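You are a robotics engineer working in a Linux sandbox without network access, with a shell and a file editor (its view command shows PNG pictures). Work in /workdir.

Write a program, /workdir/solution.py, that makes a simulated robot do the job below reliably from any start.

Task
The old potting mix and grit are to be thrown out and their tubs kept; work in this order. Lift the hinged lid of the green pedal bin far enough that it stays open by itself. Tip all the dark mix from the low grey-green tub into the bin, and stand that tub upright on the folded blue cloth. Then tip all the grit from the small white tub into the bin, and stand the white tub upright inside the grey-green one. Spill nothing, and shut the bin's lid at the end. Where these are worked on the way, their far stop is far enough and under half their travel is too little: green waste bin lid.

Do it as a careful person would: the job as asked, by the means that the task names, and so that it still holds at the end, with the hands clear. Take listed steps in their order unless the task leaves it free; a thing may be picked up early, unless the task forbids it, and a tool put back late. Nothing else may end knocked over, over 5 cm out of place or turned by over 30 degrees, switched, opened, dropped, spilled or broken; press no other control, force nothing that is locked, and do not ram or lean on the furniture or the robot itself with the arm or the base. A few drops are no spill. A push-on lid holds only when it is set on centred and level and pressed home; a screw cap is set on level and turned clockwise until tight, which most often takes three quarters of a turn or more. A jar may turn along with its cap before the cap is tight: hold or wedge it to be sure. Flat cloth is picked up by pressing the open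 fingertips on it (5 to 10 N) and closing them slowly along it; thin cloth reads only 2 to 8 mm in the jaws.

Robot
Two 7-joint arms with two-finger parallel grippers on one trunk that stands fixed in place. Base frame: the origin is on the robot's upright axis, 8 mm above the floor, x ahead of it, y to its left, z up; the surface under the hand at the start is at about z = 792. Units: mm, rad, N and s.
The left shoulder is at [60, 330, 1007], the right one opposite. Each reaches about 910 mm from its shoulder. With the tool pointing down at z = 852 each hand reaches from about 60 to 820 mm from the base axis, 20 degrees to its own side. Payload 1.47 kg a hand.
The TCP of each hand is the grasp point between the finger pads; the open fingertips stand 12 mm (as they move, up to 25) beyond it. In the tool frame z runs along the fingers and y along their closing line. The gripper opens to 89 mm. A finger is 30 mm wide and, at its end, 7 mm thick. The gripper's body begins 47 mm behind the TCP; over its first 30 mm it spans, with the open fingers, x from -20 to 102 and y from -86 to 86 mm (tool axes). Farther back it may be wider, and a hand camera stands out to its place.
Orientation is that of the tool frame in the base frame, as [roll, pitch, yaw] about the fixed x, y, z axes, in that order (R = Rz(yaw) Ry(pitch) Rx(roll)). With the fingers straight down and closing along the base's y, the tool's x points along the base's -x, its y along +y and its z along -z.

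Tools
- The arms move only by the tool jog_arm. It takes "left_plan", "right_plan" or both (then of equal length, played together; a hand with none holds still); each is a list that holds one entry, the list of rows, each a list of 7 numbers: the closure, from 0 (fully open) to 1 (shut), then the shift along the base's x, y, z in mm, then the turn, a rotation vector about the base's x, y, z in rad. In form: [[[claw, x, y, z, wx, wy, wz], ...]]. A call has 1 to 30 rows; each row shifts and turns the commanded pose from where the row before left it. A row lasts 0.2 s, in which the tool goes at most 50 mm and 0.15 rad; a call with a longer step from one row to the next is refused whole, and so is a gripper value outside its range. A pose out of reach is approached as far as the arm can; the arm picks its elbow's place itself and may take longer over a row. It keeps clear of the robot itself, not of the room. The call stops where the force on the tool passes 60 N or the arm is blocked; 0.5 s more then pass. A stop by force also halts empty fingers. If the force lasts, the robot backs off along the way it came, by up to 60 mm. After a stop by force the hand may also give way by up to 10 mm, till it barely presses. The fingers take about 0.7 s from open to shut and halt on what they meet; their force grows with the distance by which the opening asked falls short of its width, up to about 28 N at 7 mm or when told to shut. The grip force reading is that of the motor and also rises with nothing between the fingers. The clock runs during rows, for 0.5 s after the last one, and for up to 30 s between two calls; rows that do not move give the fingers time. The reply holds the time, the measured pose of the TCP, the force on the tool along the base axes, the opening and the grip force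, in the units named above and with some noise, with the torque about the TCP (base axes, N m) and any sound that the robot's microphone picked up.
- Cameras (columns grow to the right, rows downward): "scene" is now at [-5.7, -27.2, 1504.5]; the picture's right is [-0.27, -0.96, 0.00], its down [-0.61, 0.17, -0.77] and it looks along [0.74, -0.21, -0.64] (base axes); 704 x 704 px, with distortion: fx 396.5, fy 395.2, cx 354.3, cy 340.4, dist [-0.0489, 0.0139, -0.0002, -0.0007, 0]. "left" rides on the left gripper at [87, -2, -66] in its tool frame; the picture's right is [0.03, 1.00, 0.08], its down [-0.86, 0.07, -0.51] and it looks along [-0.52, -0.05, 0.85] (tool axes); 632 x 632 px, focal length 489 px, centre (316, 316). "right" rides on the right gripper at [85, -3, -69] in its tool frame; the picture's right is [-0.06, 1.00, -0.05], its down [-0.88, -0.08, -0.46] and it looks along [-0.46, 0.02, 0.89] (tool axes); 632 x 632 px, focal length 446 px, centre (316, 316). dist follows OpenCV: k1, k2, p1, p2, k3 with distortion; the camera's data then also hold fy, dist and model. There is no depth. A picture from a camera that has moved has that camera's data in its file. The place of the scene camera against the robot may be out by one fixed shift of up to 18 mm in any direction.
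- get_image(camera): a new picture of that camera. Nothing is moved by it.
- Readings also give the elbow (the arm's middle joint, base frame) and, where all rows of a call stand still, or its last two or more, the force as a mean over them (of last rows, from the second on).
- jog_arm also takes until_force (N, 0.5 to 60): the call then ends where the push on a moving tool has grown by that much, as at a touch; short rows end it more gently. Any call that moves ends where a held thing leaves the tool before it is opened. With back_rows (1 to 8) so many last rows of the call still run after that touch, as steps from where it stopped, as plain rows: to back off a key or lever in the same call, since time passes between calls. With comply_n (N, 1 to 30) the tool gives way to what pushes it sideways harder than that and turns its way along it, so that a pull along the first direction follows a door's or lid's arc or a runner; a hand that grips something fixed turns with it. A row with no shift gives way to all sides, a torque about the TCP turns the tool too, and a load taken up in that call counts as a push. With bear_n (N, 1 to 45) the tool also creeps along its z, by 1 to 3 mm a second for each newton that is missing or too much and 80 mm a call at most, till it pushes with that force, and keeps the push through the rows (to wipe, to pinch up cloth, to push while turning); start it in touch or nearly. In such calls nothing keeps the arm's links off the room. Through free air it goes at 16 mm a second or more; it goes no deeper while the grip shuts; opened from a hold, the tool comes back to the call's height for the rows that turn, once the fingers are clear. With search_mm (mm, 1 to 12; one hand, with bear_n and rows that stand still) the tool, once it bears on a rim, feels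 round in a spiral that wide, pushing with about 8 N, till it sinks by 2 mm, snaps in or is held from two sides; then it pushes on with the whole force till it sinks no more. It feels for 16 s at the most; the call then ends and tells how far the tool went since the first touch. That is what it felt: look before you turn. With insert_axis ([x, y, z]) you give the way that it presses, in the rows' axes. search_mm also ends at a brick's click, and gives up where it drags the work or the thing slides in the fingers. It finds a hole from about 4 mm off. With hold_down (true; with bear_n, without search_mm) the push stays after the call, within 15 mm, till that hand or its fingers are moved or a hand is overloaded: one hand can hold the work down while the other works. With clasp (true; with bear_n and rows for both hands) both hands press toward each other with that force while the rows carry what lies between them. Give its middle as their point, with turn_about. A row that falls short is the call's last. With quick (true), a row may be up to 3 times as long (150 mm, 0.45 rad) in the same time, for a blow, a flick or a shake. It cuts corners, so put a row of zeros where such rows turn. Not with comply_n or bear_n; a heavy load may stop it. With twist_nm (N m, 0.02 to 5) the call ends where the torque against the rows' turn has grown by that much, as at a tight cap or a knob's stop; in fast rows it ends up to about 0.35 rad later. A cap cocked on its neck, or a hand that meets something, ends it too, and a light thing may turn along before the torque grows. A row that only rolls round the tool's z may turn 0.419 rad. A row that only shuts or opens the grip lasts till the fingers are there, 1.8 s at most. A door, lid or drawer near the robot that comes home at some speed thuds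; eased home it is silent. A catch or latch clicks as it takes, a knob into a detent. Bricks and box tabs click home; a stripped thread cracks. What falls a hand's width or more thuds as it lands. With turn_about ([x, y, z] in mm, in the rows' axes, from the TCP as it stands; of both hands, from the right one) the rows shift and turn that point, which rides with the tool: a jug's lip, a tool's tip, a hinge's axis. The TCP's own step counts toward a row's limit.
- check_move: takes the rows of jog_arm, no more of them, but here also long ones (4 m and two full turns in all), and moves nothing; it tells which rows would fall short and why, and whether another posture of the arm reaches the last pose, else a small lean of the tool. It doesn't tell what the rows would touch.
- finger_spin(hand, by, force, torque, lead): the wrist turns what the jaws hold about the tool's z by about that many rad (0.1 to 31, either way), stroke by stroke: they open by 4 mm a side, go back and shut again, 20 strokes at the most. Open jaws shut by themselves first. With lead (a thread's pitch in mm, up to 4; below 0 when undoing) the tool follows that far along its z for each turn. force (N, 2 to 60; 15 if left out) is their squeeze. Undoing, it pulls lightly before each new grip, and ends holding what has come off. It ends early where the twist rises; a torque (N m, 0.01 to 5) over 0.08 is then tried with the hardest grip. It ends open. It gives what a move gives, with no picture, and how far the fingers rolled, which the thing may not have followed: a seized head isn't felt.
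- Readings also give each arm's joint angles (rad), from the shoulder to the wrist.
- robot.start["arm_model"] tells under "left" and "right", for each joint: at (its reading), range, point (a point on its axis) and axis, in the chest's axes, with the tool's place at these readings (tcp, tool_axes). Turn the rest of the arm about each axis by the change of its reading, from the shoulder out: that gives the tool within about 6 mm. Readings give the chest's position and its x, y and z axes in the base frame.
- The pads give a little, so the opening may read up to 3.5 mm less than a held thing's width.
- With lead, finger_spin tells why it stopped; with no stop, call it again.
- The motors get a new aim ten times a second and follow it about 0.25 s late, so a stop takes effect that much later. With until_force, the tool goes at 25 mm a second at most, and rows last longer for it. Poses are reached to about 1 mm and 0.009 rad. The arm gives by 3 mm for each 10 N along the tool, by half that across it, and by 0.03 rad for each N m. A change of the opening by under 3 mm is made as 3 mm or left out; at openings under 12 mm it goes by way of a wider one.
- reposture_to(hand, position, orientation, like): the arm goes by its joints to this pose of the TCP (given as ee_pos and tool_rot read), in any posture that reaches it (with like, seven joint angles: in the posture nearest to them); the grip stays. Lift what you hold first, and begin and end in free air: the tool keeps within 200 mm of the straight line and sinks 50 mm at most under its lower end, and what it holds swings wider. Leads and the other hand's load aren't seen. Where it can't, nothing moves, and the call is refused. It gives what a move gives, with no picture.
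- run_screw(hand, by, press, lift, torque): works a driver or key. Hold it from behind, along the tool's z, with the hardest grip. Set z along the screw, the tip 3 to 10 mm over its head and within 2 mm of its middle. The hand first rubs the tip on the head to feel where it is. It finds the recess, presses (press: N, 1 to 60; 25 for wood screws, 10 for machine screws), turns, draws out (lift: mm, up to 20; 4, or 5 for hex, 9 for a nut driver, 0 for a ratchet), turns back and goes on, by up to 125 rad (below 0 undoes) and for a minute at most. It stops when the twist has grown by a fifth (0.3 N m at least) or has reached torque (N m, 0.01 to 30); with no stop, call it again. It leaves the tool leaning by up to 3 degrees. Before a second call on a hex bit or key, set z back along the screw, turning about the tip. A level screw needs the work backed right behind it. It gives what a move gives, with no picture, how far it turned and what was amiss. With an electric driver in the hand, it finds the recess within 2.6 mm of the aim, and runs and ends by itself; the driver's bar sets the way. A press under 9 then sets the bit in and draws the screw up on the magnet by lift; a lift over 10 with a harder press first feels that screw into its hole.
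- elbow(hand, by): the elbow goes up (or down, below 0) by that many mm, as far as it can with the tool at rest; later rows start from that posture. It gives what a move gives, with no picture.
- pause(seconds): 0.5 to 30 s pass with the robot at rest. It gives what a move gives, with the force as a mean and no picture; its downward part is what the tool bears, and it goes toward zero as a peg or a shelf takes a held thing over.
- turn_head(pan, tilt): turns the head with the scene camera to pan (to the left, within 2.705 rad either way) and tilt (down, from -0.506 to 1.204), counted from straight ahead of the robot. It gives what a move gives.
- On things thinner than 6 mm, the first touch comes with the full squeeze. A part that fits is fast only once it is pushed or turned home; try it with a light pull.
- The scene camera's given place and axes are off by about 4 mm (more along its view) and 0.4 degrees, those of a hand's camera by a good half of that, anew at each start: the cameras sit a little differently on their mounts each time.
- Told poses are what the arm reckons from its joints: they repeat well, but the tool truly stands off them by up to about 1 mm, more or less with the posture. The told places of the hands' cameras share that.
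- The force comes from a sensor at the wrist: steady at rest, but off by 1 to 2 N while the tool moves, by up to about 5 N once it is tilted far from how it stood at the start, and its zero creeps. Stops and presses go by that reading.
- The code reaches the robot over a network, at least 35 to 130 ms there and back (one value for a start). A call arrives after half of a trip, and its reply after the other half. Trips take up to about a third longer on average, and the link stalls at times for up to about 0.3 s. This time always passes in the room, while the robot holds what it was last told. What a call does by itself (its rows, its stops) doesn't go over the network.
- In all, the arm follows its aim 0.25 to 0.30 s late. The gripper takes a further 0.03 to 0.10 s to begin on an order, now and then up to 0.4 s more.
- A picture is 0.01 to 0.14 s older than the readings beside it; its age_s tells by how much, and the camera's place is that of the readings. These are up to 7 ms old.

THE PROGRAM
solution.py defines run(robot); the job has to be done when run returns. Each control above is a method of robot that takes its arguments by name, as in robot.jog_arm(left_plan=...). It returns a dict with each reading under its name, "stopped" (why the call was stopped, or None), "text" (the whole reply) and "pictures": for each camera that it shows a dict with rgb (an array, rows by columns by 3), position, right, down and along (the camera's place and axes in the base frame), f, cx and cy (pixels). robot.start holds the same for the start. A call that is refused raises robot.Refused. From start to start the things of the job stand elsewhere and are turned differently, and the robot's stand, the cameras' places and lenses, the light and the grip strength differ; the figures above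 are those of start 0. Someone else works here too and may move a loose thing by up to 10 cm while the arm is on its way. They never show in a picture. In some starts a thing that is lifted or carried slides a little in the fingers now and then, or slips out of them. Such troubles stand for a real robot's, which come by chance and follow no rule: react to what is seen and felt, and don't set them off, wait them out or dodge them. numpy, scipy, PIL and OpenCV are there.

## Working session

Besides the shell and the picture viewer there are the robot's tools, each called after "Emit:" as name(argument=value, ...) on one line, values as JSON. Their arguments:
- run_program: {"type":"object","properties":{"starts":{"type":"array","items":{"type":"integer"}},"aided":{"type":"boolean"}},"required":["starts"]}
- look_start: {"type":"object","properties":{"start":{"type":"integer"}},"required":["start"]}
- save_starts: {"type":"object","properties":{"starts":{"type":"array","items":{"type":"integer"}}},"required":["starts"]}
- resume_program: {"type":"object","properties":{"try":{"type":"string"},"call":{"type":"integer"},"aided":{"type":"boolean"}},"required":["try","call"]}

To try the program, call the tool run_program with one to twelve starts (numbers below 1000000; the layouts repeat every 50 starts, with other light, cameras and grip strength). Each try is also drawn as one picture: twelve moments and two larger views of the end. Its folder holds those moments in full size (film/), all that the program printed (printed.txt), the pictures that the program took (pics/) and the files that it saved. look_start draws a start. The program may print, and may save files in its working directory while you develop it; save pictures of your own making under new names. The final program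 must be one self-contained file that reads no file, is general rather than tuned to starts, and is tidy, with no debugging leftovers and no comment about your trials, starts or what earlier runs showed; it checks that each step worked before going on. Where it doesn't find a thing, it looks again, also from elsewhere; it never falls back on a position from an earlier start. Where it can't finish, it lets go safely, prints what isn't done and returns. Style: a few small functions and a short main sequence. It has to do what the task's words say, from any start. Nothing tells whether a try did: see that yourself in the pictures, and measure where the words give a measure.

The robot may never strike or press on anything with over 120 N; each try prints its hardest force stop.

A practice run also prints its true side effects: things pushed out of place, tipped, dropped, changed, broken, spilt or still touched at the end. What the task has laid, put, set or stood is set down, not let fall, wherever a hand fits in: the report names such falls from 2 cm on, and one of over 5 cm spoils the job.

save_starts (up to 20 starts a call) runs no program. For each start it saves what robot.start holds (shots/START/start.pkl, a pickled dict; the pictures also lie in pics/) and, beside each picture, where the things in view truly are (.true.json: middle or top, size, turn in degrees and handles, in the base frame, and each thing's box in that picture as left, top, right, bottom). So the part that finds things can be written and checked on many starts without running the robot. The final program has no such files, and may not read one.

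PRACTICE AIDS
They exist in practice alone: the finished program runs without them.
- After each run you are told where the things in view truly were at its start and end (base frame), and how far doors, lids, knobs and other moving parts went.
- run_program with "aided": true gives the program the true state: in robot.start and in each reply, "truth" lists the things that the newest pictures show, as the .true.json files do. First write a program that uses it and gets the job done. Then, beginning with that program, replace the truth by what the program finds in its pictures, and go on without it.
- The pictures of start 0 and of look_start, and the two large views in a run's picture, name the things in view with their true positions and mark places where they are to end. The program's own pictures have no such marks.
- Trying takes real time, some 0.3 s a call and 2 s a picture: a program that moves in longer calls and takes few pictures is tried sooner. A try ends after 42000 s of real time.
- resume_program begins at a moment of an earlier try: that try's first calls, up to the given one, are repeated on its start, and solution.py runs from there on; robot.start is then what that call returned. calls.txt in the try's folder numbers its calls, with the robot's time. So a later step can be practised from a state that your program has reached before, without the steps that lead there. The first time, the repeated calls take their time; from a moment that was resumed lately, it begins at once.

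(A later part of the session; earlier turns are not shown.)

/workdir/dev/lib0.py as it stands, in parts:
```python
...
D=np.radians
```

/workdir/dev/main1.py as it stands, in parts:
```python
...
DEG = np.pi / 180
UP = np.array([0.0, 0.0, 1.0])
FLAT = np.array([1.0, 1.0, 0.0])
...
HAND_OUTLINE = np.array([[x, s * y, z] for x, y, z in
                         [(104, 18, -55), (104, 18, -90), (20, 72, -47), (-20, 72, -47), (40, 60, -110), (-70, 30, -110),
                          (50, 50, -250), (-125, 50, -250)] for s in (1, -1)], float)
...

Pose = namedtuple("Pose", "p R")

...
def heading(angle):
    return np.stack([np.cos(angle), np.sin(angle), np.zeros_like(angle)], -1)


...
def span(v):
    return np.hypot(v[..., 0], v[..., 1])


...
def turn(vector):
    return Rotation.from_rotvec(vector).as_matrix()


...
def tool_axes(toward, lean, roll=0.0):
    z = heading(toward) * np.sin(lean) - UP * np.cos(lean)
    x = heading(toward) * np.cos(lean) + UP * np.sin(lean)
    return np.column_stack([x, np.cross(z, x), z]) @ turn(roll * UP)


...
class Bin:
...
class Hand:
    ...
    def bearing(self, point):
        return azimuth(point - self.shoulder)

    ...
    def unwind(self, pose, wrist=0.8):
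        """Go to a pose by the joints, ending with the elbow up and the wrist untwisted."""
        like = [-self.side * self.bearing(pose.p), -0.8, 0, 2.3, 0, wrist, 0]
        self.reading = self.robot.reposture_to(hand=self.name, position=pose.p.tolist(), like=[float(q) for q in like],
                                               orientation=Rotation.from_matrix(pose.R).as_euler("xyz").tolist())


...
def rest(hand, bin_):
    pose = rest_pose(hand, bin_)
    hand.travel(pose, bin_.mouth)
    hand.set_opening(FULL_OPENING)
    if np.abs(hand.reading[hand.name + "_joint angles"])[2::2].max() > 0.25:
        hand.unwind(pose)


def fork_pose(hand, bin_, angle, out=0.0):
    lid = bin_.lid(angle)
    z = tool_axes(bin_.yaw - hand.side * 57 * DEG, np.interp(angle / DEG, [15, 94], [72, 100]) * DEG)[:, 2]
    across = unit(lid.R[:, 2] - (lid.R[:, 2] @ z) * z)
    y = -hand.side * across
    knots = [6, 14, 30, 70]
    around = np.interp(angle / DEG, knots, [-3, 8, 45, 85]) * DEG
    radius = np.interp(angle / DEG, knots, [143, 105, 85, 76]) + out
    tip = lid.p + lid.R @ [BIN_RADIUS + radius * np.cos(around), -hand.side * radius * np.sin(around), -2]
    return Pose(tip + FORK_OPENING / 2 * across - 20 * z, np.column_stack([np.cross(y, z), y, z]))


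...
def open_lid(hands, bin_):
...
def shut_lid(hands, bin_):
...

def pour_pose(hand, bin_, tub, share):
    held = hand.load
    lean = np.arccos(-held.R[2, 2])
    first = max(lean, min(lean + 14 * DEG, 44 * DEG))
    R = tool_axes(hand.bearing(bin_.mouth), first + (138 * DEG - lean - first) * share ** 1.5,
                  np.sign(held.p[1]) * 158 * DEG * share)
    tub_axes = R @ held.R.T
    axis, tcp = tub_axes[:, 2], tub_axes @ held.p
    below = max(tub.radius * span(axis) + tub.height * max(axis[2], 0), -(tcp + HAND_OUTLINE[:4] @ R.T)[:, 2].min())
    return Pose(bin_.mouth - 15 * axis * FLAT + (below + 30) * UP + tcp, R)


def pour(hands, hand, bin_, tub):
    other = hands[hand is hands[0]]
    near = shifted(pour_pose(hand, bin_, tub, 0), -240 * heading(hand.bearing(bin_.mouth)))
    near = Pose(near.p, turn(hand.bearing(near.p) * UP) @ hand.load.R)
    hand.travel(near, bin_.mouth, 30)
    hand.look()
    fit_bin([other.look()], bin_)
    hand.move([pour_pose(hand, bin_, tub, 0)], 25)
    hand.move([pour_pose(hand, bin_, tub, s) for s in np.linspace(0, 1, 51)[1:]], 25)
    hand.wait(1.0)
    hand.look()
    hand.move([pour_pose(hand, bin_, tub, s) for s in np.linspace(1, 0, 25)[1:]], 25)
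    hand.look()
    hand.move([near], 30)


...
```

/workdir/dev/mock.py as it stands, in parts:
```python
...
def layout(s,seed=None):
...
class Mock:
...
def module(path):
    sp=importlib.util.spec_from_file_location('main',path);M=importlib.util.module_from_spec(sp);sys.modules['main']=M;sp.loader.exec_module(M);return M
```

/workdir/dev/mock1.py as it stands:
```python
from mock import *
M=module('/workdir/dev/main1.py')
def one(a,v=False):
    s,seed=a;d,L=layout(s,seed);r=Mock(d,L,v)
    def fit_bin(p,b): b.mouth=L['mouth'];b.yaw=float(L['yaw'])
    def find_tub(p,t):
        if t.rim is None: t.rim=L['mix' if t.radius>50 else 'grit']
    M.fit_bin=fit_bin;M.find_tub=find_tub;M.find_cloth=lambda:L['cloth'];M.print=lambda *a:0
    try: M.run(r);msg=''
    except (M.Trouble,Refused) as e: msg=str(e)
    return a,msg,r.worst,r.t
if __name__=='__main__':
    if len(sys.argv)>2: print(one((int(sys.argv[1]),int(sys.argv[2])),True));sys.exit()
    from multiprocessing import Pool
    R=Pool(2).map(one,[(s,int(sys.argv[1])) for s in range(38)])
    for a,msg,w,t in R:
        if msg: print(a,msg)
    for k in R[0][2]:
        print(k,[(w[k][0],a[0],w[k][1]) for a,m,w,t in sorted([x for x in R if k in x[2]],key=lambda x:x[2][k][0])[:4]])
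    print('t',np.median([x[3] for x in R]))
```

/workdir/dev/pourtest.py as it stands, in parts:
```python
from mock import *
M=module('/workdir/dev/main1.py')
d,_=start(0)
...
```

```bash
cd /workdir/dev && python3 - <<'E'
s=open('main1.py').read()
a=s.index('def pour_pose');b=s.index('def pour(')
s=s[:a]+'''def pour_pose(hand, bin_, tub, share):
    held, toward = hand.load, hand.bearing(bin_.mouth)
    lean = np.arccos(-held.R[2, 2])
    first, most = max(lean, min(lean + 14 * DEG, 46 * DEG)), min(lean + 25 * DEG, 60 * DEG)
    R = turn(heading(toward) * np.sign(held.p[1]) * 133 * DEG * share) @ tool_axes(
        toward, np.interp(share, [0, 0.25, 0.5, 1], [first, most, most, lean]))
    tub_axes = R @ held.R.T
    axis, tcp = tub_axes[:, 2], tub_axes @ held.p
    below = max(tub.radius * span(axis) + tub.height * max(axis[2], 0), -(tcp + HAND_OUTLINE[:10] @ R.T)[:, 2].min())
    short = np.interp(share, [0, 0.3], [25, 0]) * heading(toward)
    return Pose(bin_.mouth - 15 * axis * FLAT - short + (below + 28) * UP + tcp, R)


'''+s[b:]
s=s.replace("hand.side * 57 * DEG, np.interp(angle / DEG, [15, 94], [72, 100])","hand.side * OFF * DEG, np.interp(angle / DEG, [15, 94], LEANS)").replace("Pose = namedtuple","OFF,LEANS=57,[72,100]\nPose = namedtuple")
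open('main1.py','w').write(s)
E
cat > lidtest.py <<'E'
from mock import *
M=module('/workdir/dev/main1.py')
def one(a):
    s,off,leans=a;d,L=layout(s,0);r=Mock(d,L);M.OFF=off;M.LEANS=leans
    M.fit_bin=lambda p,b:0;M.print=lambda *a:0
    b=M.Bin(L['mouth'],float(L['yaw']));H=M.Hand(r,'left'),M.Hand(r,'right')
    try:
        for h in H:
            h.unwind(M.Pose(h.shoulder + [280, 0, 250], M.tool_axes(0.0, D(20))), 1.5);M.rest(h,b)
        r.worst={}
        M.open_lid(H,b);M.shut_lid(H,b);msg=''
    except (M.Trouble,Refused) as e: msg=str(e)
    return s,msg,r.worst
from multiprocessing import Pool
P=Pool(2)
for off,leans in ((57,[72,100]),(45,[72,100]),(45,[72,115]),(45,[72,85]),(45,[72,72]),(38,[72,100]),(38,[72,115])):
    R=P.map(one,[(s,off,leans) for s in (0,1,4,5,6,10,12,16,20,22,24,26,31)])
    print(off,leans,[(s,m[:45]) for s,m,w in R if m],{k:min((w[k][0],s) for s,m,w in R if k in w) for k in R[0][2]})
E
time python3 lidtest.py
```

```text
57 [72, 100] [(1, 'would fall short 36 open_lid:212 q=[ 0.18  0.'), (4, 'would fall short 29 open_lid:212 q=[ 0.14  1.'), (6, 'would fall short 2158 open_lid:215 q=[-3.01  '), (26, 'would fall short 11 open_lid:212 q=[ 0.1   1.')] {'jump': (-0.33, 4), 'bin': (45.21, 0), 'bench': (142.1, 10), 'arms': (35.5, 20), 'mast': (24.31, 20), 'j57': (0.74, 4), 'fold': (0.24, 10), 'stretch': (0.48, 6), 'j': (0.64, 10)}
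45 [72, 100] [(1, 'would fall short 52 open_lid:216>rest:171 q=['), (5, 'would fall short 25 shut_lid:232>rest:171 q=[')] {'jump': (-0.42, 26), 'bin': (49.7, 0), 'bench': (142.1, 10), 'arms': (31.93, 20), 'mast': (-49.07, 20), 'j57': (0.42, 4), 'fold': (0.26, 10), 'stretch': (0.97, 1), 'j': (0.0, 1)}
45 [72, 115] [(1, 'would fall short 68 open_lid:216>rest:171 q=['), (4, 'would fall short 14 open_lid:212 q=[ 1.01  0.'), (5, 'would fall short 15 shut_lid:232>rest:171 q=['), (6, 'would fall short 25 shut_lid:232>rest:171 q=['), (20, 'would fall short 32 open_lid:216>rest:171 q=['), (24, 'would fall short 25 shut_lid:232>rest:171 q=['), (26, 'would fall short 460 shut_lid:229 q=[ 2.38  0')] {'jump': (-0.38, 5), 'bin': (22.99, 0), 'bench': (142.1, 10), 'arms': (31.93, 20), 'mast': (-3.16, 5), 'j57': (0.14, 1), 'fold': (0.26, 10), 'stretch': (1.07, 1), 'j': (0.0, 1)}
45 [72, 85] [(1, 'would fall short 33 open_lid:216>rest:171 q=[')] {'jump': (-0.18, 26), 'bin': (49.7, 0), 'bench': (142.1, 10), 'arms': (31.93, 20), 'mast': (-17.96, 20), 'j57': (0.66, 26), 'fold': (0.26, 10), 'stretch': (0.9, 1), 'j': (0.02, 1)}
45 [72, 72] [(1, 'would fall short 34 open_lid:216>rest:171 q=[')] {'jump': (-0.28, 6), 'bin': (49.7, 0), 'bench': (48.08, 6), 'arms': (31.93, 20), 'mast': (5.78, 6), 'j57': (0.0, 6), 'fold': (0.26, 10), 'stretch': (0.53, 1), 'j': (0.0, 4)}
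38 [72, 100] [(0, 'would fall short 6 shut_lid:232>rest:171 q=[ '), (1, 'would fall short 7 open_lid:212 q=[-2.59 -0.3'), (4, 'would fall short 40 shut_lid:232>rest:171 q=['), (6, 'would fall short 4 shut_lid:229 q=[ 2.11  0.3'), (26, 'would fall short 21 shut_lid:232>rest:171 q=[')] {'jump': (-0.43, 6), 'bin': (48.2, 0), 'bench': (49.16, 4), 'arms': (26.07, 20), 'mast': (-76.32, 20), 'j57': (0.35, 4), 'fold': (0.29, 10), 'stretch': (1.21, 4), 'j': (0.02, 4)}
38 [72, 115] [(0, 'would fall short 24 shut_lid:232>rest:171 q=['), (1, 'would fall short 64 open_lid:212 q=[-2.8  -0.'), (5, 'would fall short 54 open_lid:216>rest:171 q=['), (24, 'would fall short 18 shut_lid:232>rest:171 q=[')] {'jump': (-0.32, 24), 'bin': (10.91, 5), 'bench': (142.1, 10), 'arms': (-4.16, 20), 'mast': (-39.8, 20), 'j57': (0.0, 20), 'fold': (0.27, 10), 'stretch': (1.48, 20), 'j': (0.23, 20), 'unwind': (-2.88, 20)}
real	0m23.008s
user	0m43.670s
sys	0m0.181s
```

```bash
cd /workdir/dev && sed -i 's/hand.side \* OFF \* DEG/hand.side * np.interp(angle \/ DEG, [15, 94], OFF) * DEG/; s/^OFF,LEANS=.*/OFF,LEANS=[80,57],[72,80]/' main1.py && sed -i 's/^for off,leans in.*/for off,leans in (([80,57],[72,80]),([80,50],[72,85]),([70,50],[72,80]),([88,57],[65,80]),([88,50],[65,90]),([80,60],[60,75]),([75,50],[60,80])):/' lidtest.py && python3 lidtest.py; for s in 1 4 20; do python3 mock1.py $s 0 | grep lid | cut -c1-200; done
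```

```text
[80, 57] [72, 80] [(1, 'would fall short 22 open_lid:212 q=[ 3.05 -1.')] {'jump': (-0.15, 20), 'bin': (16.66, 0), 'bench': (142.1, 10), 'arms': (59.18, 20), 'mast': (84.31, 20), 'j57': (0.68, 20), 'fold': (0.26, 10), 'stretch': (1.04, 1), 'j': (0.23, 4)}
[80, 50] [72, 85] [] {'jump': (-0.15, 20), 'bin': (16.66, 0), 'bench': (142.1, 10), 'arms': (59.18, 20), 'mast': (99.28, 20), 'j57': (0.92, 12), 'fold': (0.26, 10), 'stretch': (0.94, 1), 'j': (0.15, 1)}
[70, 50] [72, 80] [] {'jump': (-0.14, 20), 'bin': (33.03, 0), 'bench': (142.1, 10), 'arms': (46.47, 20), 'mast': (80.67, 20), 'j57': (0.48, 5), 'fold': (0.23, 10), 'stretch': (0.83, 1), 'j': (0.08, 1)}
[88, 57] [65, 80] [(1, 'would fall short 26 open_lid:212 q=[ 3.05 -1.')] {'jump': (-0.11, 1), 'bin': (8.94, 0), 'bench': (142.1, 10), 'arms': (62.29, 20), 'mast': (119.55, 20), 'j57': (0.79, 12), 'fold': (0.31, 10), 'stretch': (0.85, 1), 'j': (0.22, 4)}
[88, 50] [65, 90] [] {'jump': (-0.17, 20), 'bin': (8.94, 0), 'bench': (142.1, 10), 'arms': (62.29, 20), 'mast': (105.07, 20), 'j57': (0.56, 20), 'fold': (0.31, 10), 'stretch': (1.02, 1), 'j': (0.17, 1)}
[80, 60] [60, 75] [(1, 'would fall short 347 open_lid:212 q=[ 3.05 -1')] {'jump': (-0.11, 4), 'bin': (17.22, 0), 'bench': (142.1, 10), 'arms': (46.21, 20), 'mast': (117.33, 20), 'j57': (0.86, 12), 'fold': (0.36, 10), 'stretch': (0.7, 1), 'j': (0.11, 1)}
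[75, 50] [60, 80] [] {'jump': (-0.13, 1), 'bin': (23.46, 0), 'bench': (142.1, 10), 'arms': (40.77, 20), 'mast': (105.9, 20), 'j57': (1.0, 12), 'fold': (0.37, 10), 'stretch': (0.83, 1), 'j': (0.05, 1)}
right run:344>open_lid:204 [ 546.  -35. 1250.] [ 0.54 -0.31  0.    2.21 -0.    0.02  0.  ]
right run:344>open_lid:206>set_opening:137 [ 546.  -35. 1250.] [ 0.54 -0.31  0.    2.21 -0.    0.02  0.  ]
right run:344>open_lid:208 [ 524.   97. 1164.] [ 2.38 -0.92 -1.47  2.02 -0.87  0.12 -1.64]
right run:344>open_lid:210 [ 574.   89. 1164.] [ 2.46 -1.04 -1.49  1.87 -0.85  0.23 -1.76]
right run:344>open_lid:212 [ 767.  -39. 1300.] [ 2.72 -0.99 -1.59  1.04 -0.45  0.6  -1.2 ]
((1, 0), 'would fall short 22 run:344>open_lid:212 q=[ 3.05 -1.06 -1.85  0.53 -0.39  0.61 -0.71]', {'bin': (25.91, 'run:344>open_lid:210'), 'bench': (147.1, 'run:340>unwind:159'), 'arms': (162.1, 'run
right run:344>open_lid:204 [ 478.    4. 1251.] [ 0.67 -0.42  0.    2.31 -0.    0.04  0.  ]
right run:344>open_lid:206>set_opening:137 [ 478.    4. 1251.] [ 0.67 -0.42  0.    2.31 -0.    0.04  0.  ]
right run:344>open_lid:208 [ 440.  144. 1165.] [ 2.39 -0.74 -1.44  2.14 -0.88 -0.01 -1.48]
right run:344>open_lid:210 [ 490.  139. 1165.] [ 2.48 -0.89 -1.49  2.01 -0.88  0.1  -1.61]
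right run:344>open_lid:212 [ 691.   24. 1301.] [ 2.6  -0.89 -1.54  1.35 -0.44  0.44 -1.09]
right run:344>open_lid:212 [ 769.    9. 1291.] [ 2.82 -0.87 -1.84  1.13 -0.29  0.31 -0.59]
right run:344>open_lid:215 [ 651.  -50. 1301.] [ 2.15 -0.74 -1.38  1.77 -0.26  0.18 -0.62]
right run:344>open_lid:216>rest:171 [ 263. -168. 1331.] [ 0.83 -1.34 -0.04  2.46 -0.2   0.81  0.16]
right open_lid:216>rest:172>set_opening:137 [ 263. -168. 1331.] [ 0.83 -1.34 -0.04  2.46 -0.2   0.81  0.16]
right run:359>shut_lid:224>set_opening:137 [ 263. -168. 1331.] [ 0.58 -1.34  0.02  2.46  0.12  0.8  -0.09]
right run:359>shut_lid:226 [ 651.  -50. 1301.] [ 2.11 -0.6  -1.39  1.77  0.24  0.18 -1.  ]
right run:359>shut_lid:228 [ 757.   11. 1294.] [ 2.84 -0.74 -1.97  1.17  0.09  0.32 -0.92]
right run:359>shut_lid:229 [ 569.   77. 1265.] [ 2.4  -0.78 -1.39  1.74 -0.21  0.36 -1.77]
right run:359>shut_lid:229 [ 490.  139. 1187.] [ 2.44 -0.76 -1.44  2.03 -0.39  0.08 -1.96]
right run:359>shut_lid:230>feel:130 [ 490.  139. 1131.] [ 2.48 -0.79 -1.55  2.12 -0.42 -0.05 -2.  ]
right run:359>shut_lid:231 [ 430.  144. 1153.] [ 2.35 -0.65 -1.38  2.24 -0.38 -0.11 -1.89]
right run:359>shut_lid:232>rest:171 [ 263. -168. 1331.] [ 0.52 -1.34  0.04  2.46  0.2   0.81 -0.15]
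right shut_lid:232>rest:172>set_opening:137 [ 263. -168. 1331.] [ 0.52 -1.34  0.04  2.46  0.2   0.81 -0.15]
((4, 0), '', {'bin': (8.65, 'run:351>pour:309'), 'bench': (91.06, 'run:346>pick:281>set_opening:137'), 'arms': (18.99, 'run:354>pick:271'), 'mast': (21.52, 'run:347>pour:309'), 'j57': (0.46, 'run:340>
left run:344>open_lid:204 [ 414.   60. 1238.] [ 0.65 -0.76 -0.    2.57  0.    0.11 -0.  ]
left run:344>open_lid:206>set_opening:137 [ 414.   60. 1238.] [ 0.65 -0.76 -0.    2.57  0.    0.11 -0.  ]
left run:344>open_lid:208 [ 396. -141. 1152.] [ 0.46 -0.18  0.36  2.38 -0.46 -0.36 -1.12]
left run:344>open_lid:210 [ 441. -120. 1152.] [ 0.56 -0.1   0.1   2.27 -0.83 -0.4  -0.87]
left run:344>open_lid:212 [ 591.   57. 1288.] [ 0.41  0.05 -0.27  1.55 -1.93 -0.62  1.25]
left run:344>open_lid:212 [ 659.   98. 1278.] [ 0.37  0.12 -0.31  1.58 -1.67 -0.5   1.59]
left run:344>open_lid:215 [ 528.  113. 1288.] [ 0.34 -0.31 -0.21  1.98 -1.86 -0.45  1.58]
left run:344>open_lid:216>rest:171 [ 267.  172. 1318.] [-0.1  -0.91 -0.02  2.01 -2.34 -1.11  2.38]
left open_lid:216>rest:172>set_opening:137 [ 267.  172. 1318.] [-0.1  -0.91 -0.02  2.01 -2.34 -1.11  2.38]
left run:359>shut_lid:224>set_opening:137 [ 267.  172. 1318.] [ 0.71 -1.37 -0.01  2.51 -0.07  0.78  0.06]
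left run:359>shut_lid:226 [ 528.  113. 1288.] [ 0.93 -0.54 -0.47  2.36 -0.2  -0.1  -0.19]
left run:359>shut_lid:228 [ 649.   92. 1281.] [ 1.78 -0.34 -1.29  1.99 -0.09 -0.13 -0.39]
left run:359>shut_lid:229 [ 495.  -34. 1252.] [ 1.69 -0.51 -0.95  2.18 -0.64  0.03 -0.97]
left run:359>shut_lid:229 [ 441. -120. 1174.] [ 1.3  -0.16 -0.57  2.26 -0.74 -0.29 -1.01]
left run:359>shut_lid:230>feel:130 [ 441. -120. 1118.] [ 1.14 -0.06 -0.41  2.38 -0.48 -0.47 -1.24]
left run:359>shut_lid:231 [ 387. -145. 1140.] [ 0.97 -0.16  0.02  2.42  0.06 -0.38 -1.62]
left run:359>shut_lid:232>rest:171 [ 267.  172. 1318.] [ 0.31 -1.38  0.08  2.49  0.45  0.85 -0.34]
left shut_lid:232>rest:172>set_opening:137 [ 267.  172. 1318.] [ 0.31 -1.38  0.08  2.49  0.45  0.85 -0.34]
((20, 0), '', {'bin': (6.72, 'run:351>pour:309'), 'bench': (91.9, 'run:346>pick:281>set_opening:137'), 'arms': (22.77, 'run:351>pour:309'), 'mast': (88.44, 'run:359>shut_lid:232>rest:171'), 'j57': (0.
```

```bash
cd /workdir/dev && df -h /workdir | tail -1; sed -i 's/^OFF,LEANS=.*/OFF,LEANS=[72,50],[72,82]/; s/\[143, 105, 85, 76\]/[147, 105, 85, 72]/' main1.py && cat > harness.py <<'E'


# ---------------- development harness ----------------
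import sys, pickle, time
np.set_printoptions(precision=2, suppress=True, linewidth=220)
TRUE = {}
class Spy:
    def __init__(s, robot):
        s.r = robot; s.start = robot.start; s.Refused = robot.Refused; s.shots = []; s.n = 0; s.log = open('log.txt', 'w'); s.take(robot.start); s.last = {}
    def take(s, r):
        t = r.get('truth') or []
        for x in (t if isinstance(t, list) else t['things']): TRUE[x['name']] = dict(x, n=s.n)
    def where(s):
        f = sys._getframe(2); n = []
        while f:
            if f.f_globals is globals(): n.append('%s:%d' % (f.f_code.co_name, f.f_lineno))
            f = f.f_back
        return '>'.join([x for x in n[::-1] if x.split(':')[0] not in ('run', 'move', 'look', 'shift', 'attempt', '<lambda>', '<listcomp>')][-3:])
    def __getattr__(s, name):
        def call(**kw):
            s.n += 1; w = s.where()
            try: r = getattr(s.r, name)(**kw)
            except s.Refused as e:
                print(s.n, w, name, 'REFUSED', e, file=s.log, flush=True); raise
            s.take(r)
            if name == 'get_image':
                pic = {k: v for k, v in r['pictures'][kw['camera']].items() if k != 'rgb'}
                s.shots.append(dict(pic, tag=w, cam=kw['camera'], n=s.n, truth=dict(TRUE), read={k: v for k, v in r.items() if k not in ('pictures', 'truth')}))
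                pickle.dump(s.shots, open('shots.pkl', 'wb'))
                print(s.n, w, 'picture', len(s.shots) - 1, kw['camera'], file=s.log, flush=True)
            elif name == 'check_move':
                if 'fall short' in r['text']: print(s.n, w, r['text'], file=s.log, flush=True)
            else:
                h = kw.get('hand') or ('left' if 'left_plan' in kw else 'right' if 'right_plan' in kw else s.h); s.h = h
                print(s.n, 't%.0f' % r['time_s'], w, h[0].upper(), np.round(r[h + '_ee_pos']), 'q', np.array(r[h + '_joint angles']), 'F', np.array(r[h + '_force']), 'w', r[h + '_width'],
                      (r['stopped'] or '')[:90], [l for l in r['text'].split('\n') if not l.startswith(('left_', 'right_', 'left joints', 'right joints', 'chest', 'head', 'time_s', 'stopped'))] or '', file=s.log, flush=True)
            for k in ('green waste bin', 'green waste bin lid', 'tub of potting mix', 'tub of grit', 'folded cleaning cloth'):
                if k in TRUE:
                    t = TRUE[k]; v = np.array([t['now']] if 'now' in t else [*t['centre'], t.get('tilt', 0)], float)
                    if k not in s.last or np.abs(v - s.last[k]).max() > 1.5:
                        print('       *', k, v, file=s.log, flush=True); s.last[k] = v
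            return r
        return call
    h = 'left'
_run = run
def run(robot):
    global print
    spy = Spy(robot); import builtins
    def print(*a, file=None, flush=True):
        builtins.print(*a, file=spy.log, flush=True)
        if file is None: builtins.print(*a)
    _run(spy)
E
cat > stubs.py <<'E'


def fit_bin(pics, bin_):
    b = TRUE['green waste bin']; bin_.mouth = np.array([*b['centre'][:2], b['foot_top_z'][1]]); bin_.yaw = (b['yaw'] + 90) * DEG
def find_tub(pics, tub):
    t = TRUE[tub.name]; tub.rim = np.array([*t['centre'][:2], t['foot_top_z'][1]])
def find_cloth():
    c = TRUE['folded cleaning cloth']; return np.array([*c['centre'][:2], c['top_z']])
E
python3 mock1.py 0 | cut -c1-330; cat main1.py stubs.py harness.py > ../solution.py
```

```text
/dev/vda        252G  1.8G   80G   3% /
bin [(6.72, 3, 'run:351>pour:309'), (6.72, 11, 'run:351>pour:309'), (6.72, 13, 'run:351>pour:309'), (6.72, 15, 'run:351>pour:309')]
bench [(80.11, 1, 'run:346>pick:279'), (88.93, 26, 'run:346>pick:281>set_opening:137'), (89.4, 27, 'run:346>pick:281>set_opening:137'), (89.71, 6, 'run:346>pick:281>set_opening:137')]
arms [(5.75, 13, 'run:347>pour:312'), (7.84, 10, 'run:347>pour:312'), (16.53, 36, 'run:347>pour:312'), (16.81, 31, 'run:347>pour:312')]
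mast [(29.78, 10, 'run:354>pick:271'), (32.34, 33, 'run:357>stand:319'), (35.52, 26, 'run:347>pour:309'), (35.96, 4, 'run:347>pour:309')]
j57 [(0.46, 0, 'run:340>unwind:159'), (0.46, 1, 'run:340>unwind:159'), (0.46, 2, 'run:340>unwind:159'), (0.46, 3, 'run:340>unwind:159')]
fold [(0.09, 11, 'run:357>stand:319'), (0.1, 9, 'run:357>stand:319'), (0.11, 3, 'run:357>stand:319'), (0.11, 5, 'run:357>stand:319')]
stretch [(0.86, 1, 'run:344>open_lid:212'), (0.95, 21, 'run:344>open_lid:212'), (1.13, 14, 'run:344>open_lid:212'), (1.13, 24, 'run:347>pour:308')]
j [(0.07, 1, 'run:359>shut_lid:229'), (0.11, 0, 'run:357>stand:319'), (0.16, 16, 'run:357>stand:319'), (0.2, 4, 'run:344>open_lid:212')]
jump [(-0.61, 1, 'run:348>stand:330'), (-0.45, 26, 'run:348>stand:328'), (-0.28, 14, 'run:359>shut_lid:231'), (-0.2, 36, 'run:344>open_lid:212')]
unwind [(-2.58, 21, 'open_lid:216>rest:174>unwind:159'), (-2.57, 29, 'open_lid:216>rest:174>unwind:159'), (-2.54, 5, 'open_lid:216>rest:174>unwind:159'), (-2.5, 28, 'open_lid:216>rest:174>unwind:159')]
t 197.49999999999784
```

Emit:
run_program(starts=[0,1,4,20], aided=true)

```text
start 0: the program ran to its end; ended at 239 s after 198 calls; force stops 0; side effects: none; picture: runs/007_start0/film.png
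truly, at the start (base frame, mm): green waste bin lid middle [562.0, -27.0, 1155.0], turned to -0.0 degrees (shut 0.0, open 94.0); tub of potting mix middle [581.0, -433.0, 823.0], turned 144.0 degrees; green waste bin middle [563.0, -27.0, 964.0], turned -85.0 degrees; folded cleaning cloth middle [309.0, -513.0, 801.0]; tub of grit middle [452.0, 229.0, 829.0], turned -49.0 degrees; soil tub top [581.0, -433.0, 796.0], turned 144.0 degrees
truly, at the end (base frame, mm): green waste bin lid middle [564.0, -28.0, 1155.0], turned to -0.0 degrees (shut 0.0, open 94.0); tub of potting mix middle [308.0, -516.0, 836.0], turned 154.0 degrees; green waste bin middle [565.0, -28.0, 964.0], turned -86.0 degrees; folded cleaning cloth middle [309.0, -513.0, 800.0]; tub of grit middle [309.0, -513.0, 847.0], turned 173.0 degrees
truly, parts that move: green waste bin lid turns from 0 (shut) to 94 (open) degrees: -0 at the start, -0 to 94 on the way, -0 at the end; green waste bin pedal turns from 0 (shut) to 6 (open) degrees: -0 at the start, -0 to -0 on the way, -0 at the end
down True -2.804408540369309
down True 1.0118332154951304
down True -6.981604632714038
pressed True -10.400000000000091

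start 1: the program ran to its end; ended at 229 s after 197 calls; force stops 0; side effects: none; picture: runs/007_start1/film.png
truly, at the start (base frame, mm): green waste bin lid middle [716.0, 69.0, 1168.0], turned to -0.0 degrees (shut 0.0, open 94.0); tub of potting mix middle [898.0, -299.0, 836.0], turned 141.0 degrees; green waste bin middle [717.0, 69.0, 977.0], turned -99.0 degrees; folded cleaning cloth middle [634.0, -398.0, 814.0]; tub of grit middle [590.0, 375.0, 842.0], turned 92.0 degrees
truly, at the end (base frame, mm): green waste bin lid middle [718.0, 69.0, 1168.0], turned to -0.0 degrees (shut 0.0, open 94.0); tub of potting mix middle [633.0, -395.0, 850.0], turned 130.0 degrees; green waste bin middle [719.0, 68.0, 977.0], turned -98.0 degrees; folded cleaning cloth middle [634.0, -397.0, 813.0]; tub of grit middle [634.0, -394.0, 860.0], turned 24.0 degrees; soil tub top [634.0, -394.0, 823.0], turned 130.0 degrees
truly, parts that move: green waste bin lid turns from 0 (shut) to 94 (open) degrees: -0 at the start, -0 to 94 on the way, -0 at the end; green waste bin pedal turns from 0 (shut) to 6 (open) degrees: -0 at the start, -0 to -0 on the way, -0 at the end
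down True -7.271798570280225
down True 1.7943791339334894
down True -5.481648508426247
pressed True -11.099999999999909

start 4: the program ran to its end; ended at 223 s after 193 calls; force stops 0; side effects: none; picture: runs/007_start4/film.png
truly, at the start (base frame, mm): green waste bin lid middle [633.0, 129.0, 1169.0], turned to -0.0 degrees (shut 0.0, open 94.0); tub of potting mix middle [740.0, -88.0, 837.0], turned 13.0 degrees; green waste bin middle [634.0, 129.0, 979.0], turned -95.0 degrees; folded cleaning cloth middle [485.0, -224.0, 816.0]; tub of grit middle [461.0, 525.0, 844.0], turned -133.0 degrees; soil tub top [740.0, -88.0, 810.0], turned 13.0 degrees
truly, at the end (base frame, mm): green waste bin lid middle [634.0, 128.0, 1169.0], turned to -0.0 degrees (shut 0.0, open 94.0); tub of potting mix middle [492.0, -225.0, 851.0], turned 2.0 degrees; green waste bin middle [635.0, 128.0, 979.0], turned -94.0 degrees; folded cleaning cloth middle [485.0, -223.0, 814.0]; tub of grit middle [492.0, -224.0, 861.0], turned 161.0 degrees; soil tub top [492.0, -225.0, 824.0], turned 2.0 degrees
truly, parts that move: green waste bin lid turns from 0 (shut) to 94 (open) degrees: -0 at the start, -0 to 94 on the way, -0 at the end; green waste bin pedal turns from 0 (shut) to 6 (open) degrees: -0 at the start, -0 to -0 on the way, -0 at the end
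down True -1.955048613646909
down True 0.48576382617193303
down True -7.084580360055838
pressed True -10.599999999999909

start 20: the program ran to its end; ended at 238 s after 197 calls; force stops 0; side effects: none; picture: runs/007_start20/film.png
truly, at the start (base frame, mm): green waste bin lid middle [572.0, -61.0, 1156.0], turned to -0.0 degrees (shut 0.0, open 94.0); tub of potting mix middle [696.0, -264.0, 824.0], turned -174.0 degrees; green waste bin middle [573.0, -61.0, 965.0], turned -65.0 degrees; folded cleaning cloth middle [532.0, -494.0, 802.0]; tub of grit middle [382.0, 350.0, 830.0], turned -173.0 degrees; soil tub top [696.0, -264.0, 797.0], turned -174.0 degrees
truly, at the end (base frame, mm): green waste bin lid middle [587.0, -53.0, 1156.0], turned to -0.0 degrees (shut 0.0, open 94.0); tub of potting mix middle [534.0, -493.0, 837.0], turned 159.0 degrees; green waste bin middle [588.0, -53.0, 965.0], turned -72.0 degrees; folded cleaning cloth middle [532.0, -493.0, 801.0]; tub of grit middle [535.0, -492.0, 848.0], turned 116.0 degrees; soil tub top [534.0, -493.0, 810.0], turned 159.0 degrees
truly, parts that move: green waste bin lid turns from 0 (shut) to 94 (open) degrees: -0 at the start, -0 to 87 on the way, -0 at the end; green waste bin pedal turns from 0 (shut) to 6 (open) degrees: -0 at the start, -0 to -0 on the way, -0 at the end
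down True -5.501150921291924
down True 0.9284885891584054
down True -2.775321692442958
pressed True -11.5
```

```bash
cd /workdir && cut -c1-200 runs/007_start20/log.txt | grep -v picture
```

```text
1 t3 unwind:159 L [ 340.  330. 1257.] q [ 0.   -0.74 -0.    1.92  0.    1.62  0.  ] F [0.2 0.1 0.4] w 88.8  
       * green waste bin [573. -61. 965.   0.]
       * green waste bin lid [-0.]
       * tub of potting mix [ 696. -264.  824.    0.]
       * tub of grit [382. 350. 830.   0.]
       * folded cleaning cloth [ 532. -494.  802.    0.]
3 t6 rest:171>travel:154 L [ 266.  172. 1317.] q [ 0.4  -1.38  0.07  2.5   0.34  0.82 -0.26] F [-0.2 -0.1  0.2] w 88.8  
4 t7 rest:172>set_opening:137 L [ 266.  172. 1317.] q [ 0.4  -1.38  0.07  2.5   0.34  0.82 -0.26] F [ 0.5 -0.2  0.5] w 88.8  
5 t8 rest:174>unwind:159 L [ 267.  173. 1318.] q [ 0.64 -1.37  0.    2.51  0.01  0.78 -0.01] F [ 0.3 -0.3  0.5] w 88.8  
6 t12 unwind:159 R [ 340. -330. 1257.] q [ 0.01 -0.75 -0.    1.92 -0.    1.62  0.01] F [0.2 0.2 0.2] w 88.8  
8 t14 rest:171>travel:154 R [ 290. -209. 1318.] q [ 0.3  -1.37  0.05  2.5   0.24  0.81 -0.18] F [ 0.   0.6 -0.6] w 88.8  
9 t15 rest:172>set_opening:137 R [ 290. -210. 1318.] q [ 0.3  -1.37  0.04  2.5   0.24  0.81 -0.19] F [-0.2  0.5  0. ] w 88.8  
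14 t18 open_lid:204 L [ 414.   60. 1238.] q [ 0.64 -0.76  0.01  2.57  0.03  0.11 -0.02] F [-0.1 -0.3  0.5] w 88.8  
16 t19 open_lid:206>set_opening:137 L [ 413.   60. 1238.] q [ 0.64 -0.76  0.01  2.57  0.03  0.11 -0.02] F [ 0.3 -0.1  0.2] w 58.0  
18 t23 open_lid:208>travel:154 L [ 392. -144. 1152.] q [-0.18 -0.37  0.96  2.36 -0.5  -0.33 -0.82] F [ 0.4 -0.6  0.2] w 58.0  
21 t24 open_lid:210 L [ 436. -122. 1152.] q [-0.22 -0.25  0.92  2.33 -0.56 -0.37 -0.89] F [ 0.5 -0.5  0.6] w 58.0  
24 t31 open_lid:212 L [ 588.   54. 1288.] q [ 1.26 -0.29 -0.75  2.1  -0.23 -0.1  -0.64] F [-0.3 -0.5  0.2] w 58.0  
       * green waste bin [583. -50. 965.   0.]
       * green waste bin lid [54.2]
26 t35 open_lid:212 L [ 656.   94. 1278.] q [ 1.65 -0.13 -1.21  2.02  0.1  -0.27 -0.25] F [ 0.3 -0.2  0.7] w 58.0  
       * green waste bin lid [86.]
29 t38 open_lid:215 L [ 526.  108. 1286.] q [ 0.52 -0.48 -0.04  2.39  0.09 -0.18 -0.28] F [0.5 0.  0.2] w 58.0  
31 t41 open_lid:216>rest:171>travel:154 L [ 267.  172. 1318.] q [ 0.51 -1.37  0.04  2.51  0.19  0.79 -0.14] F [ 0.4 -0.1  0.6] w 58.0  
32 t43 open_lid:216>rest:172>set_opening:137 L [ 266.  172. 1318.] q [ 0.51 -1.38  0.04  2.51  0.19  0.79 -0.14] F [ 0.4 -0.1  0.5] w 88.8  
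37 t47 pick:268>travel:154 R [ 513. -329. 1179.] q [-0.08 -0.64  0.07  2.39  0.07  0.55 -0.05] F [0.  0.7 0.3] w 88.8  
40 t49 pick:271>travel:154 R [ 662. -300. 1022.] q [-0.11  0.07  0.17  2.02 -0.07  0.5   0.09] F [0.2 0.2 0.2] w 88.8  
43 t51 pick:275 R [ 666. -329.  936.] q [-0.13  0.2   0.13  2.13 -0.07  0.26  0.06] F [-0.1  0.4  0.3] w 88.8  
45 t53 pick:277>set_opening:137 R [ 666. -329.  936.] q [-0.13  0.2   0.13  2.13 -0.09  0.26  0.07] F [0.2 0.2 0.3] w 30.0  
47 t54 pick:279 R [ 691. -328.  861.] q [-0.09  0.41  0.08  2.07 -0.14  0.11  0.11] F [0.1 0.3 0.5] w 30.0  
49 t56 pick:281>set_opening:137 R [ 691. -328.  861.] q [-0.09  0.41  0.08  2.07 -0.13  0.11  0.11] F [0.  0.2 0.5] w 6.5  
52 t58 pick:284 R [ 691. -328.  900.] q [-0.1   0.34  0.1   2.05 -0.12  0.21  0.09] F [ 0.1  0.3 -2.3] w 6.5  
       * tub of potting mix [ 695. -267.  858.    5.]
55 t62 pour:305>travel:154 R [ 377. -234. 1245.] q [ 0.01 -0.81  0.13  2.09  0.19  1.31 -0.17] F [ 0.5  0.2 -1.8] w 6.5  
       * tub of potting mix [ 363. -174. 1202.    5.]
59 t66 pour:308 R [ 589. -119. 1247.] q [ 0.08 -0.2   0.24  1.81  0.24  0.75 -0.27] F [ 0.1  0.2 -2.3] w 6.5  
       * tub of potting mix [ 573.  -58. 1207.   15.]
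61 t72 pour:309 R [ 592.  -71. 1306.] q [-0.35 -0.25  0.87  1.85 -1.34  0.66  0.18] F [-0.3  0.5 -2. ] w 6.5  
       * tub of potting mix [ 621.  -86. 1239.   85.]
63 t77 pour:309 R [ 561.  -20. 1288.] q [-0.12  0.3   1.12  1.99 -2.45  1.84  0.01] F [ 0.6  0.2 -1.5] w 6.5  
       * tub of potting mix [ 599.  -82. 1271.  137.]
64 t79 pour:310>wait:140 R [ 561.  -20. 1288.] q [-0.12  0.3   1.12  1.99 -2.45  1.84  0.01] F [ 0.3  0.5 -1.3] w 6.5  
67 t86 pour:312 R [ 589. -121. 1245.] q [ 0.06 -0.2   0.25  1.81  0.24  0.75 -0.27] F [ 0.   0.5 -0.1] w 6.5  
       * tub of potting mix [ 572.  -60. 1206.   15.]
70 t89 pour:314 R [ 378. -233. 1246.] q [ 0.02 -0.8   0.12  2.09  0.19  1.31 -0.16] F [-0.2  0.5 -0.3] w 6.5  
       * tub of potting mix [ 364. -173. 1205.    4.]
72 t93 stand:319>travel:154 R [ 497. -550.  984.] q [-0.44 -0.25 -0.03  2.48 -0.02  0.37  0.02] F [-0.2  0.5 -0.7] w 6.5  
       * tub of potting mix [ 529. -497.  943.    5.]
76 t95 stand:322 R [ 498. -548.  903.] q [-0.43 -0.07 -0.04  2.58 -0.02  0.08  0.02] F [ 0.   0.2 -0.3] w 6.5  
       * tub of potting mix [ 530. -496.  861.    5.]
78 t99 stand:324>feel:130 R [ 499. -547.  875.] q [-0.42  0.01 -0.03  2.6   0.03 -0.02 -0.02] F [0.6 1.  1.6] w 6.5 stopped in row 15 (right hand): the force on the tool changed by as much as was aske
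       * tub of potting mix [ 533. -492.  838.    1.]
down True -5.501150921291924
79 t100 stand:325>set_opening:137 R [ 498. -548.  874.] q [-0.42  0.01 -0.04  2.61 -0.02 -0.03  0.02] F [ 0.3  0.1 -0.1] w 22.0  
81 t102 stand:328 R [ 499. -548.  924.] q [-0.43 -0.13 -0.04  2.56 -0.05  0.15  0.04] F [ 0.2  0.4 -0.1] w 22.0  
83 t104 stand:330>travel:154 R [ 482. -501. 1043.] q [-0.41 -0.45  0.03  2.48 -0.06  0.57  0.13] F [0.  0.3 0.1] w 88.8  
86 t107 rest:171>travel:154 R [ 290. -207. 1318.] q [ 0.31 -1.37  0.04  2.5   0.25  0.81 -0.2 ] F [0.4 0.2 0.5] w 88.8  
87 t108 rest:172>set_opening:137 R [ 290. -207. 1318.] q [ 0.31 -1.37  0.04  2.5   0.25  0.8  -0.2 ] F [0.1 0.3 0.1] w 88.8  
88 t109 rest:174>unwind:159 R [ 290. -207. 1318.] q [ 0.48 -1.37  0.    2.51  0.02  0.78 -0.02] F [-0.1  0.2  0. ] w 88.8  
90 t111 pick:268>travel:154 L [ 443.  330. 1179.] q [ 0.07 -0.72 -0.04  2.26 -0.05  1.04  0.04] F [0.3 0.2 0.5] w 88.8  
93 t113 pick:271>travel:154 L [ 342.  394. 1042.] q [ 0.09 -1.02 -0.35  2.66 -0.13  1.13 -0.46] F [0.2 0.5 0.4] w 88.8  
96 t115 pick:275 L [367. 396. 948.] q [ 0.09 -0.86 -0.45  2.85 -0.17  0.78 -0.5 ] F [0.1 0.1 0.1] w 88.8  
98 t116 pick:277>set_opening:137 L [367. 396. 948.] q [ 0.09 -0.87 -0.45  2.85 -0.17  0.78 -0.5 ] F [0.2 0.3 0.1] w 30.0  
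100 t118 pick:279 L [391. 387. 874.] q [ 0.2  -0.58 -0.55  2.93 -0.13  0.41 -0.55] F [0.5 0.5 0. ] w 30.0  
102 t120 pick:281>set_opening:137 L [391. 387. 874.] q [ 0.2  -0.58 -0.55  2.93 -0.13  0.41 -0.55] F [0.6 0.4 1.5] w 7.5  
105 t122 pick:284 L [391. 387. 914.] q [ 0.16 -0.69 -0.48  2.87 -0.14  0.58 -0.51] F [ 0.3  0.2 -1.2] w 7.5  
       * tub of grit [384. 351. 870.   2.]
108 t126 pour:305>travel:154 L [ 390.  138. 1252.] q [ 0.4  -0.49  0.08  1.8   0.06  1.45 -0.05] F [ 0.2 -0.4 -1.5] w 7.5  
       * tub of grit [ 375.  104. 1208.    2.]
112 t129 pour:308 L [ 584.   -4. 1252.] q [ 0.42  0.11  0.14  1.35  0.03  1.06 -0.07] F [ 0.8  0.2 -1.2] w 7.5  
       * tub of grit [ 574.  -41. 1211.   14.]
114 t136 pour:309 L [ 593.  -35. 1258.] q [ 0.68  0.13  0.22  1.64 -1.55  1.09  0.28] F [ 0.1  0.5 -1.1] w 7.5  
       * tub of grit [ 628.  -20. 1215.   82.]
116 t141 pour:309 L [ 568.  -62. 1290.] q [ 0.9   0.43  0.09  1.63 -2.28  1.78  0.13] F [0.1 0.1 0.7] w 7.5  
       * tub of grit [ 606.  -19. 1293.  135.]
117 t142 pour:310>wait:140 L [ 569.  -62. 1290.] q [ 0.9   0.43  0.09  1.63 -2.28  1.78  0.13] F [0.3 0.5 0.5] w 7.5  
120 t148 pour:312 L [ 584.   -3. 1253.] q [ 0.4   0.1   0.17  1.36  0.03  1.04 -0.08] F [ 0.6  0.2 -0.5] w 7.5  
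       * tub of grit [ 575.  -41. 1212.   15.]
123 t151 pour:314 L [ 390.  138. 1251.] q [ 0.4  -0.49  0.08  1.8   0.06  1.45 -0.04] F [ 0.5  0.1 -0.9] w 7.5  
       * tub of grit [ 375.  105. 1207.    2.]
       * tub of grit [ 375.  105. 1209.    2.]
125 t154 stand:319>travel:154 L [435. 167. 979.] q [ 0.34 -0.47  0.07  2.59  0.05  0.64 -0.05] F [ 0.6  0.3 -0.3] w 7.5  
       * tub of grit [424. 132. 935.   2.]
129 t156 stand:322 L [434. 167. 895.] q [ 0.34 -0.31  0.09  2.73  0.06  0.33 -0.03] F [ 0.4  0.  -0.4] w 7.5  
       * tub of grit [424. 131. 852.   2.]
131 t159 stand:324>feel:130 L [434. 167. 874.] q [ 0.34 -0.25  0.09  2.75  0.06  0.24 -0.03] F [0.  0.1 0.2] w 7.5 stopped in row 12 (left hand): the force on the tool changed by as much as was asked;
       * tub of grit [425. 131. 831.   1.]
down True 0.9284885891584054
132 t160 stand:325>set_opening:137 L [434. 167. 874.] q [ 0.33 -0.25  0.09  2.75  0.06  0.24 -0.03] F [ 0.   0.3 -0.1] w 21.5  
134 t162 stand:328 L [434. 167. 924.] q [ 0.34 -0.38  0.08  2.7   0.06  0.44 -0.03] F [ 0.   0.3 -0.1] w 21.5  
136 t163 stand:330>travel:154 L [ 382.  162. 1042.] q [ 0.36 -0.71  0.11  2.56  0.07  0.9   0.02] F [ 0.4  0.5 -0.2] w 88.8  
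139 t166 rest:171>travel:154 L [ 270.  177. 1319.] q [ 0.53 -1.36  0.02  2.5   0.15  0.8  -0.11] F [0.3 0.1 0.7] w 88.8  
140 t167 rest:172>set_opening:137 L [ 270.  177. 1319.] q [ 0.53 -1.36  0.02  2.49  0.15  0.8  -0.11] F [0.4 0.3 0.4] w 88.8  
143 t171 pick:271>travel:154 R [ 371.  122. 1039.] q [ 0.72 -0.11  0.24  2.15  0.04  0.59 -0.03] F [0.  0.2 0.4] w 88.8  
146 t173 pick:275 R [376. 128. 947.] q [ 0.71  0.04  0.25  2.27 -0.02  0.31  0.01] F [0.  0.  0.7] w 88.8  
148 t175 pick:277>set_opening:137 R [377. 128. 947.] q [ 0.71  0.04  0.25  2.27 -0.02  0.31  0.01] F [-0.2  0.1  0.4] w 29.5  
150 t177 pick:279 R [391. 148. 874.] q [ 0.77  0.26  0.18  2.23 -0.19  0.13  0.14] F [0.1 0.4 0.5] w 29.5  
152 t178 pick:281>set_opening:137 R [391. 148. 874.] q [ 0.77  0.26  0.17  2.24 -0.19  0.13  0.14] F [0.  0.6 1.2] w 8.0  
155 t180 pick:284 R [390. 148. 914.] q [ 0.73  0.18  0.23  2.21 -0.12  0.24  0.08] F [ 0.2  0.  -0.3] w 8.0  
       * tub of grit [424. 132. 870.   1.]
158 t182  R [391. 148. 974.] q [ 0.7   0.07  0.27  2.15 -0.04  0.41  0.02] F [ 0.   0.2 -0.5] w 8.0  
       * tub of grit [424. 132. 930.   1.]
160 t190 stand:319>travel:154 R [ 509. -445.  998.] q [-0.08 -0.36 -0.17  2.51 -0.13  0.47  0.1 ] F [ 0.2  0.3 -0.6] w 8.0  
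       * tub of grit [ 505. -482.  954.    1.]
162 t191 stand:319>travel:154 R [ 538. -453.  999.] q [-0.06 -0.26 -0.19  2.41 -0.11  0.47  0.08] F [ 0.1 -0.2  0. ] w 8.0  
       * tub of grit [ 533. -490.  955.    1.]
166 t194 stand:322 R [ 538. -454.  915.] q [-0.06 -0.09 -0.21  2.53 -0.08  0.19  0.06] F [ 0.1  0.1 -0.6] w 8.0  
       * tub of grit [ 533. -491.  871.    1.]
168 t197 stand:324>feel:130 R [ 538. -455.  890.] q [-0.05 -0.03 -0.21  2.55 -0.05  0.1   0.04] F [0.4 0.  1.8] w 8.0 stopped in row 14 (right hand): the force on the tool changed by as much as was as
       * tub of grit [ 534. -492.  847.    0.]
down True -2.775321692442958
169 t198 stand:325>set_opening:137 R [ 538. -454.  890.] q [-0.05 -0.03 -0.21  2.55 -0.05  0.1   0.04] F [0.  0.3 0.1] w 22.0  
171 t200 stand:328 R [ 538. -454.  940.] q [-0.06 -0.15 -0.2   2.5  -0.1   0.27  0.08] F [ 0.3  0.4 -0.1] w 22.0  
173 t202 stand:330>travel:154 R [ 486. -510. 1057.] q [-0.1  -0.43 -0.29  2.38 -0.07  0.67 -0.1 ] F [0.1 0.3 0.1] w 88.8  
176 t207 rest:171>travel:154 R [ 289. -208. 1318.] q [ 0.35 -1.37  0.04  2.51  0.19  0.8  -0.14] F [0.1 0.4 0.1] w 88.8  
177 t207 rest:172>set_opening:137 R [ 289. -208. 1318.] q [ 0.35 -1.37  0.04  2.51  0.19  0.8  -0.14] F [0.  0.4 0.1] w 88.8  
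178 t209 shut_lid:224>set_opening:137 L [ 270.  177. 1319.] q [ 0.52 -1.37  0.03  2.5   0.15  0.79 -0.12] F [0.7 0.3 1. ] w 58.0  
180 t212 shut_lid:226>travel:154 L [ 551.  123. 1286.] q [ 0.96 -0.48 -0.48  2.33  0.07 -0.17 -0.45] F [0.6 0.  1.1] w 58.0  
183 t214 shut_lid:228 L [ 668.   92. 1281.] q [ 1.97 -0.31 -1.45  1.94  0.1  -0.18 -0.57] F [0.6 0.1 0.9] w 58.0  
       * green waste bin [587. -51. 965.   0.]
185 t221 shut_lid:229 L [ 504.  -17. 1251.] q [ 1.57 -0.48 -0.87  2.21 -0.5  -0.   -1.08] F [ 0.7  0.5 -0.5] w 58.0  
       * green waste bin lid [22.8]
187 t225 shut_lid:229 L [ 440. -101. 1173.] q [ 0.99 -0.2  -0.27  2.33 -0.62 -0.29 -1.08] F [-1.2 -0.8 -0.2] w 58.0  
       * green waste bin [587. -53. 965.   0.]
       * green waste bin lid [0.5]
188 t230 shut_lid:230>feel:130 L [ 441. -100. 1126.] q [ 0.81 -0.13 -0.08  2.43 -0.39 -0.46 -1.28] F [ 0.7 -0.5  2.3] w 58.5 stopped in row 23 (left hand): the force on the tool changed by as much as 
pressed True -11.5
190 t232 shut_lid:231 L [ 385. -120. 1148.] q [ 0.62 -0.26  0.3   2.49 -0.07 -0.37 -1.43] F [1.2 0.2 0.9] w 58.0  
192 t236 shut_lid:232>rest:171>travel:154 L [ 270.  177. 1318.] q [ 0.41 -1.37  0.05  2.49  0.3   0.82 -0.23] F [0.8 0.4 0.5] w 58.0  
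193 t237 shut_lid:232>rest:172>set_opening:137 L [ 270.  177. 1318.] q [ 0.41 -1.37  0.05  2.49  0.3   0.82 -0.23] F [0.7 0.3 0.7] w 88.8  
194 t238 shut_lid:232>rest:174>unwind:159 L [ 270.  177. 1318.] q [ 0.62 -1.37  0.    2.5   0.01  0.79 -0.01] F [ 1.  -0.2  0.7] w 88.8  
```

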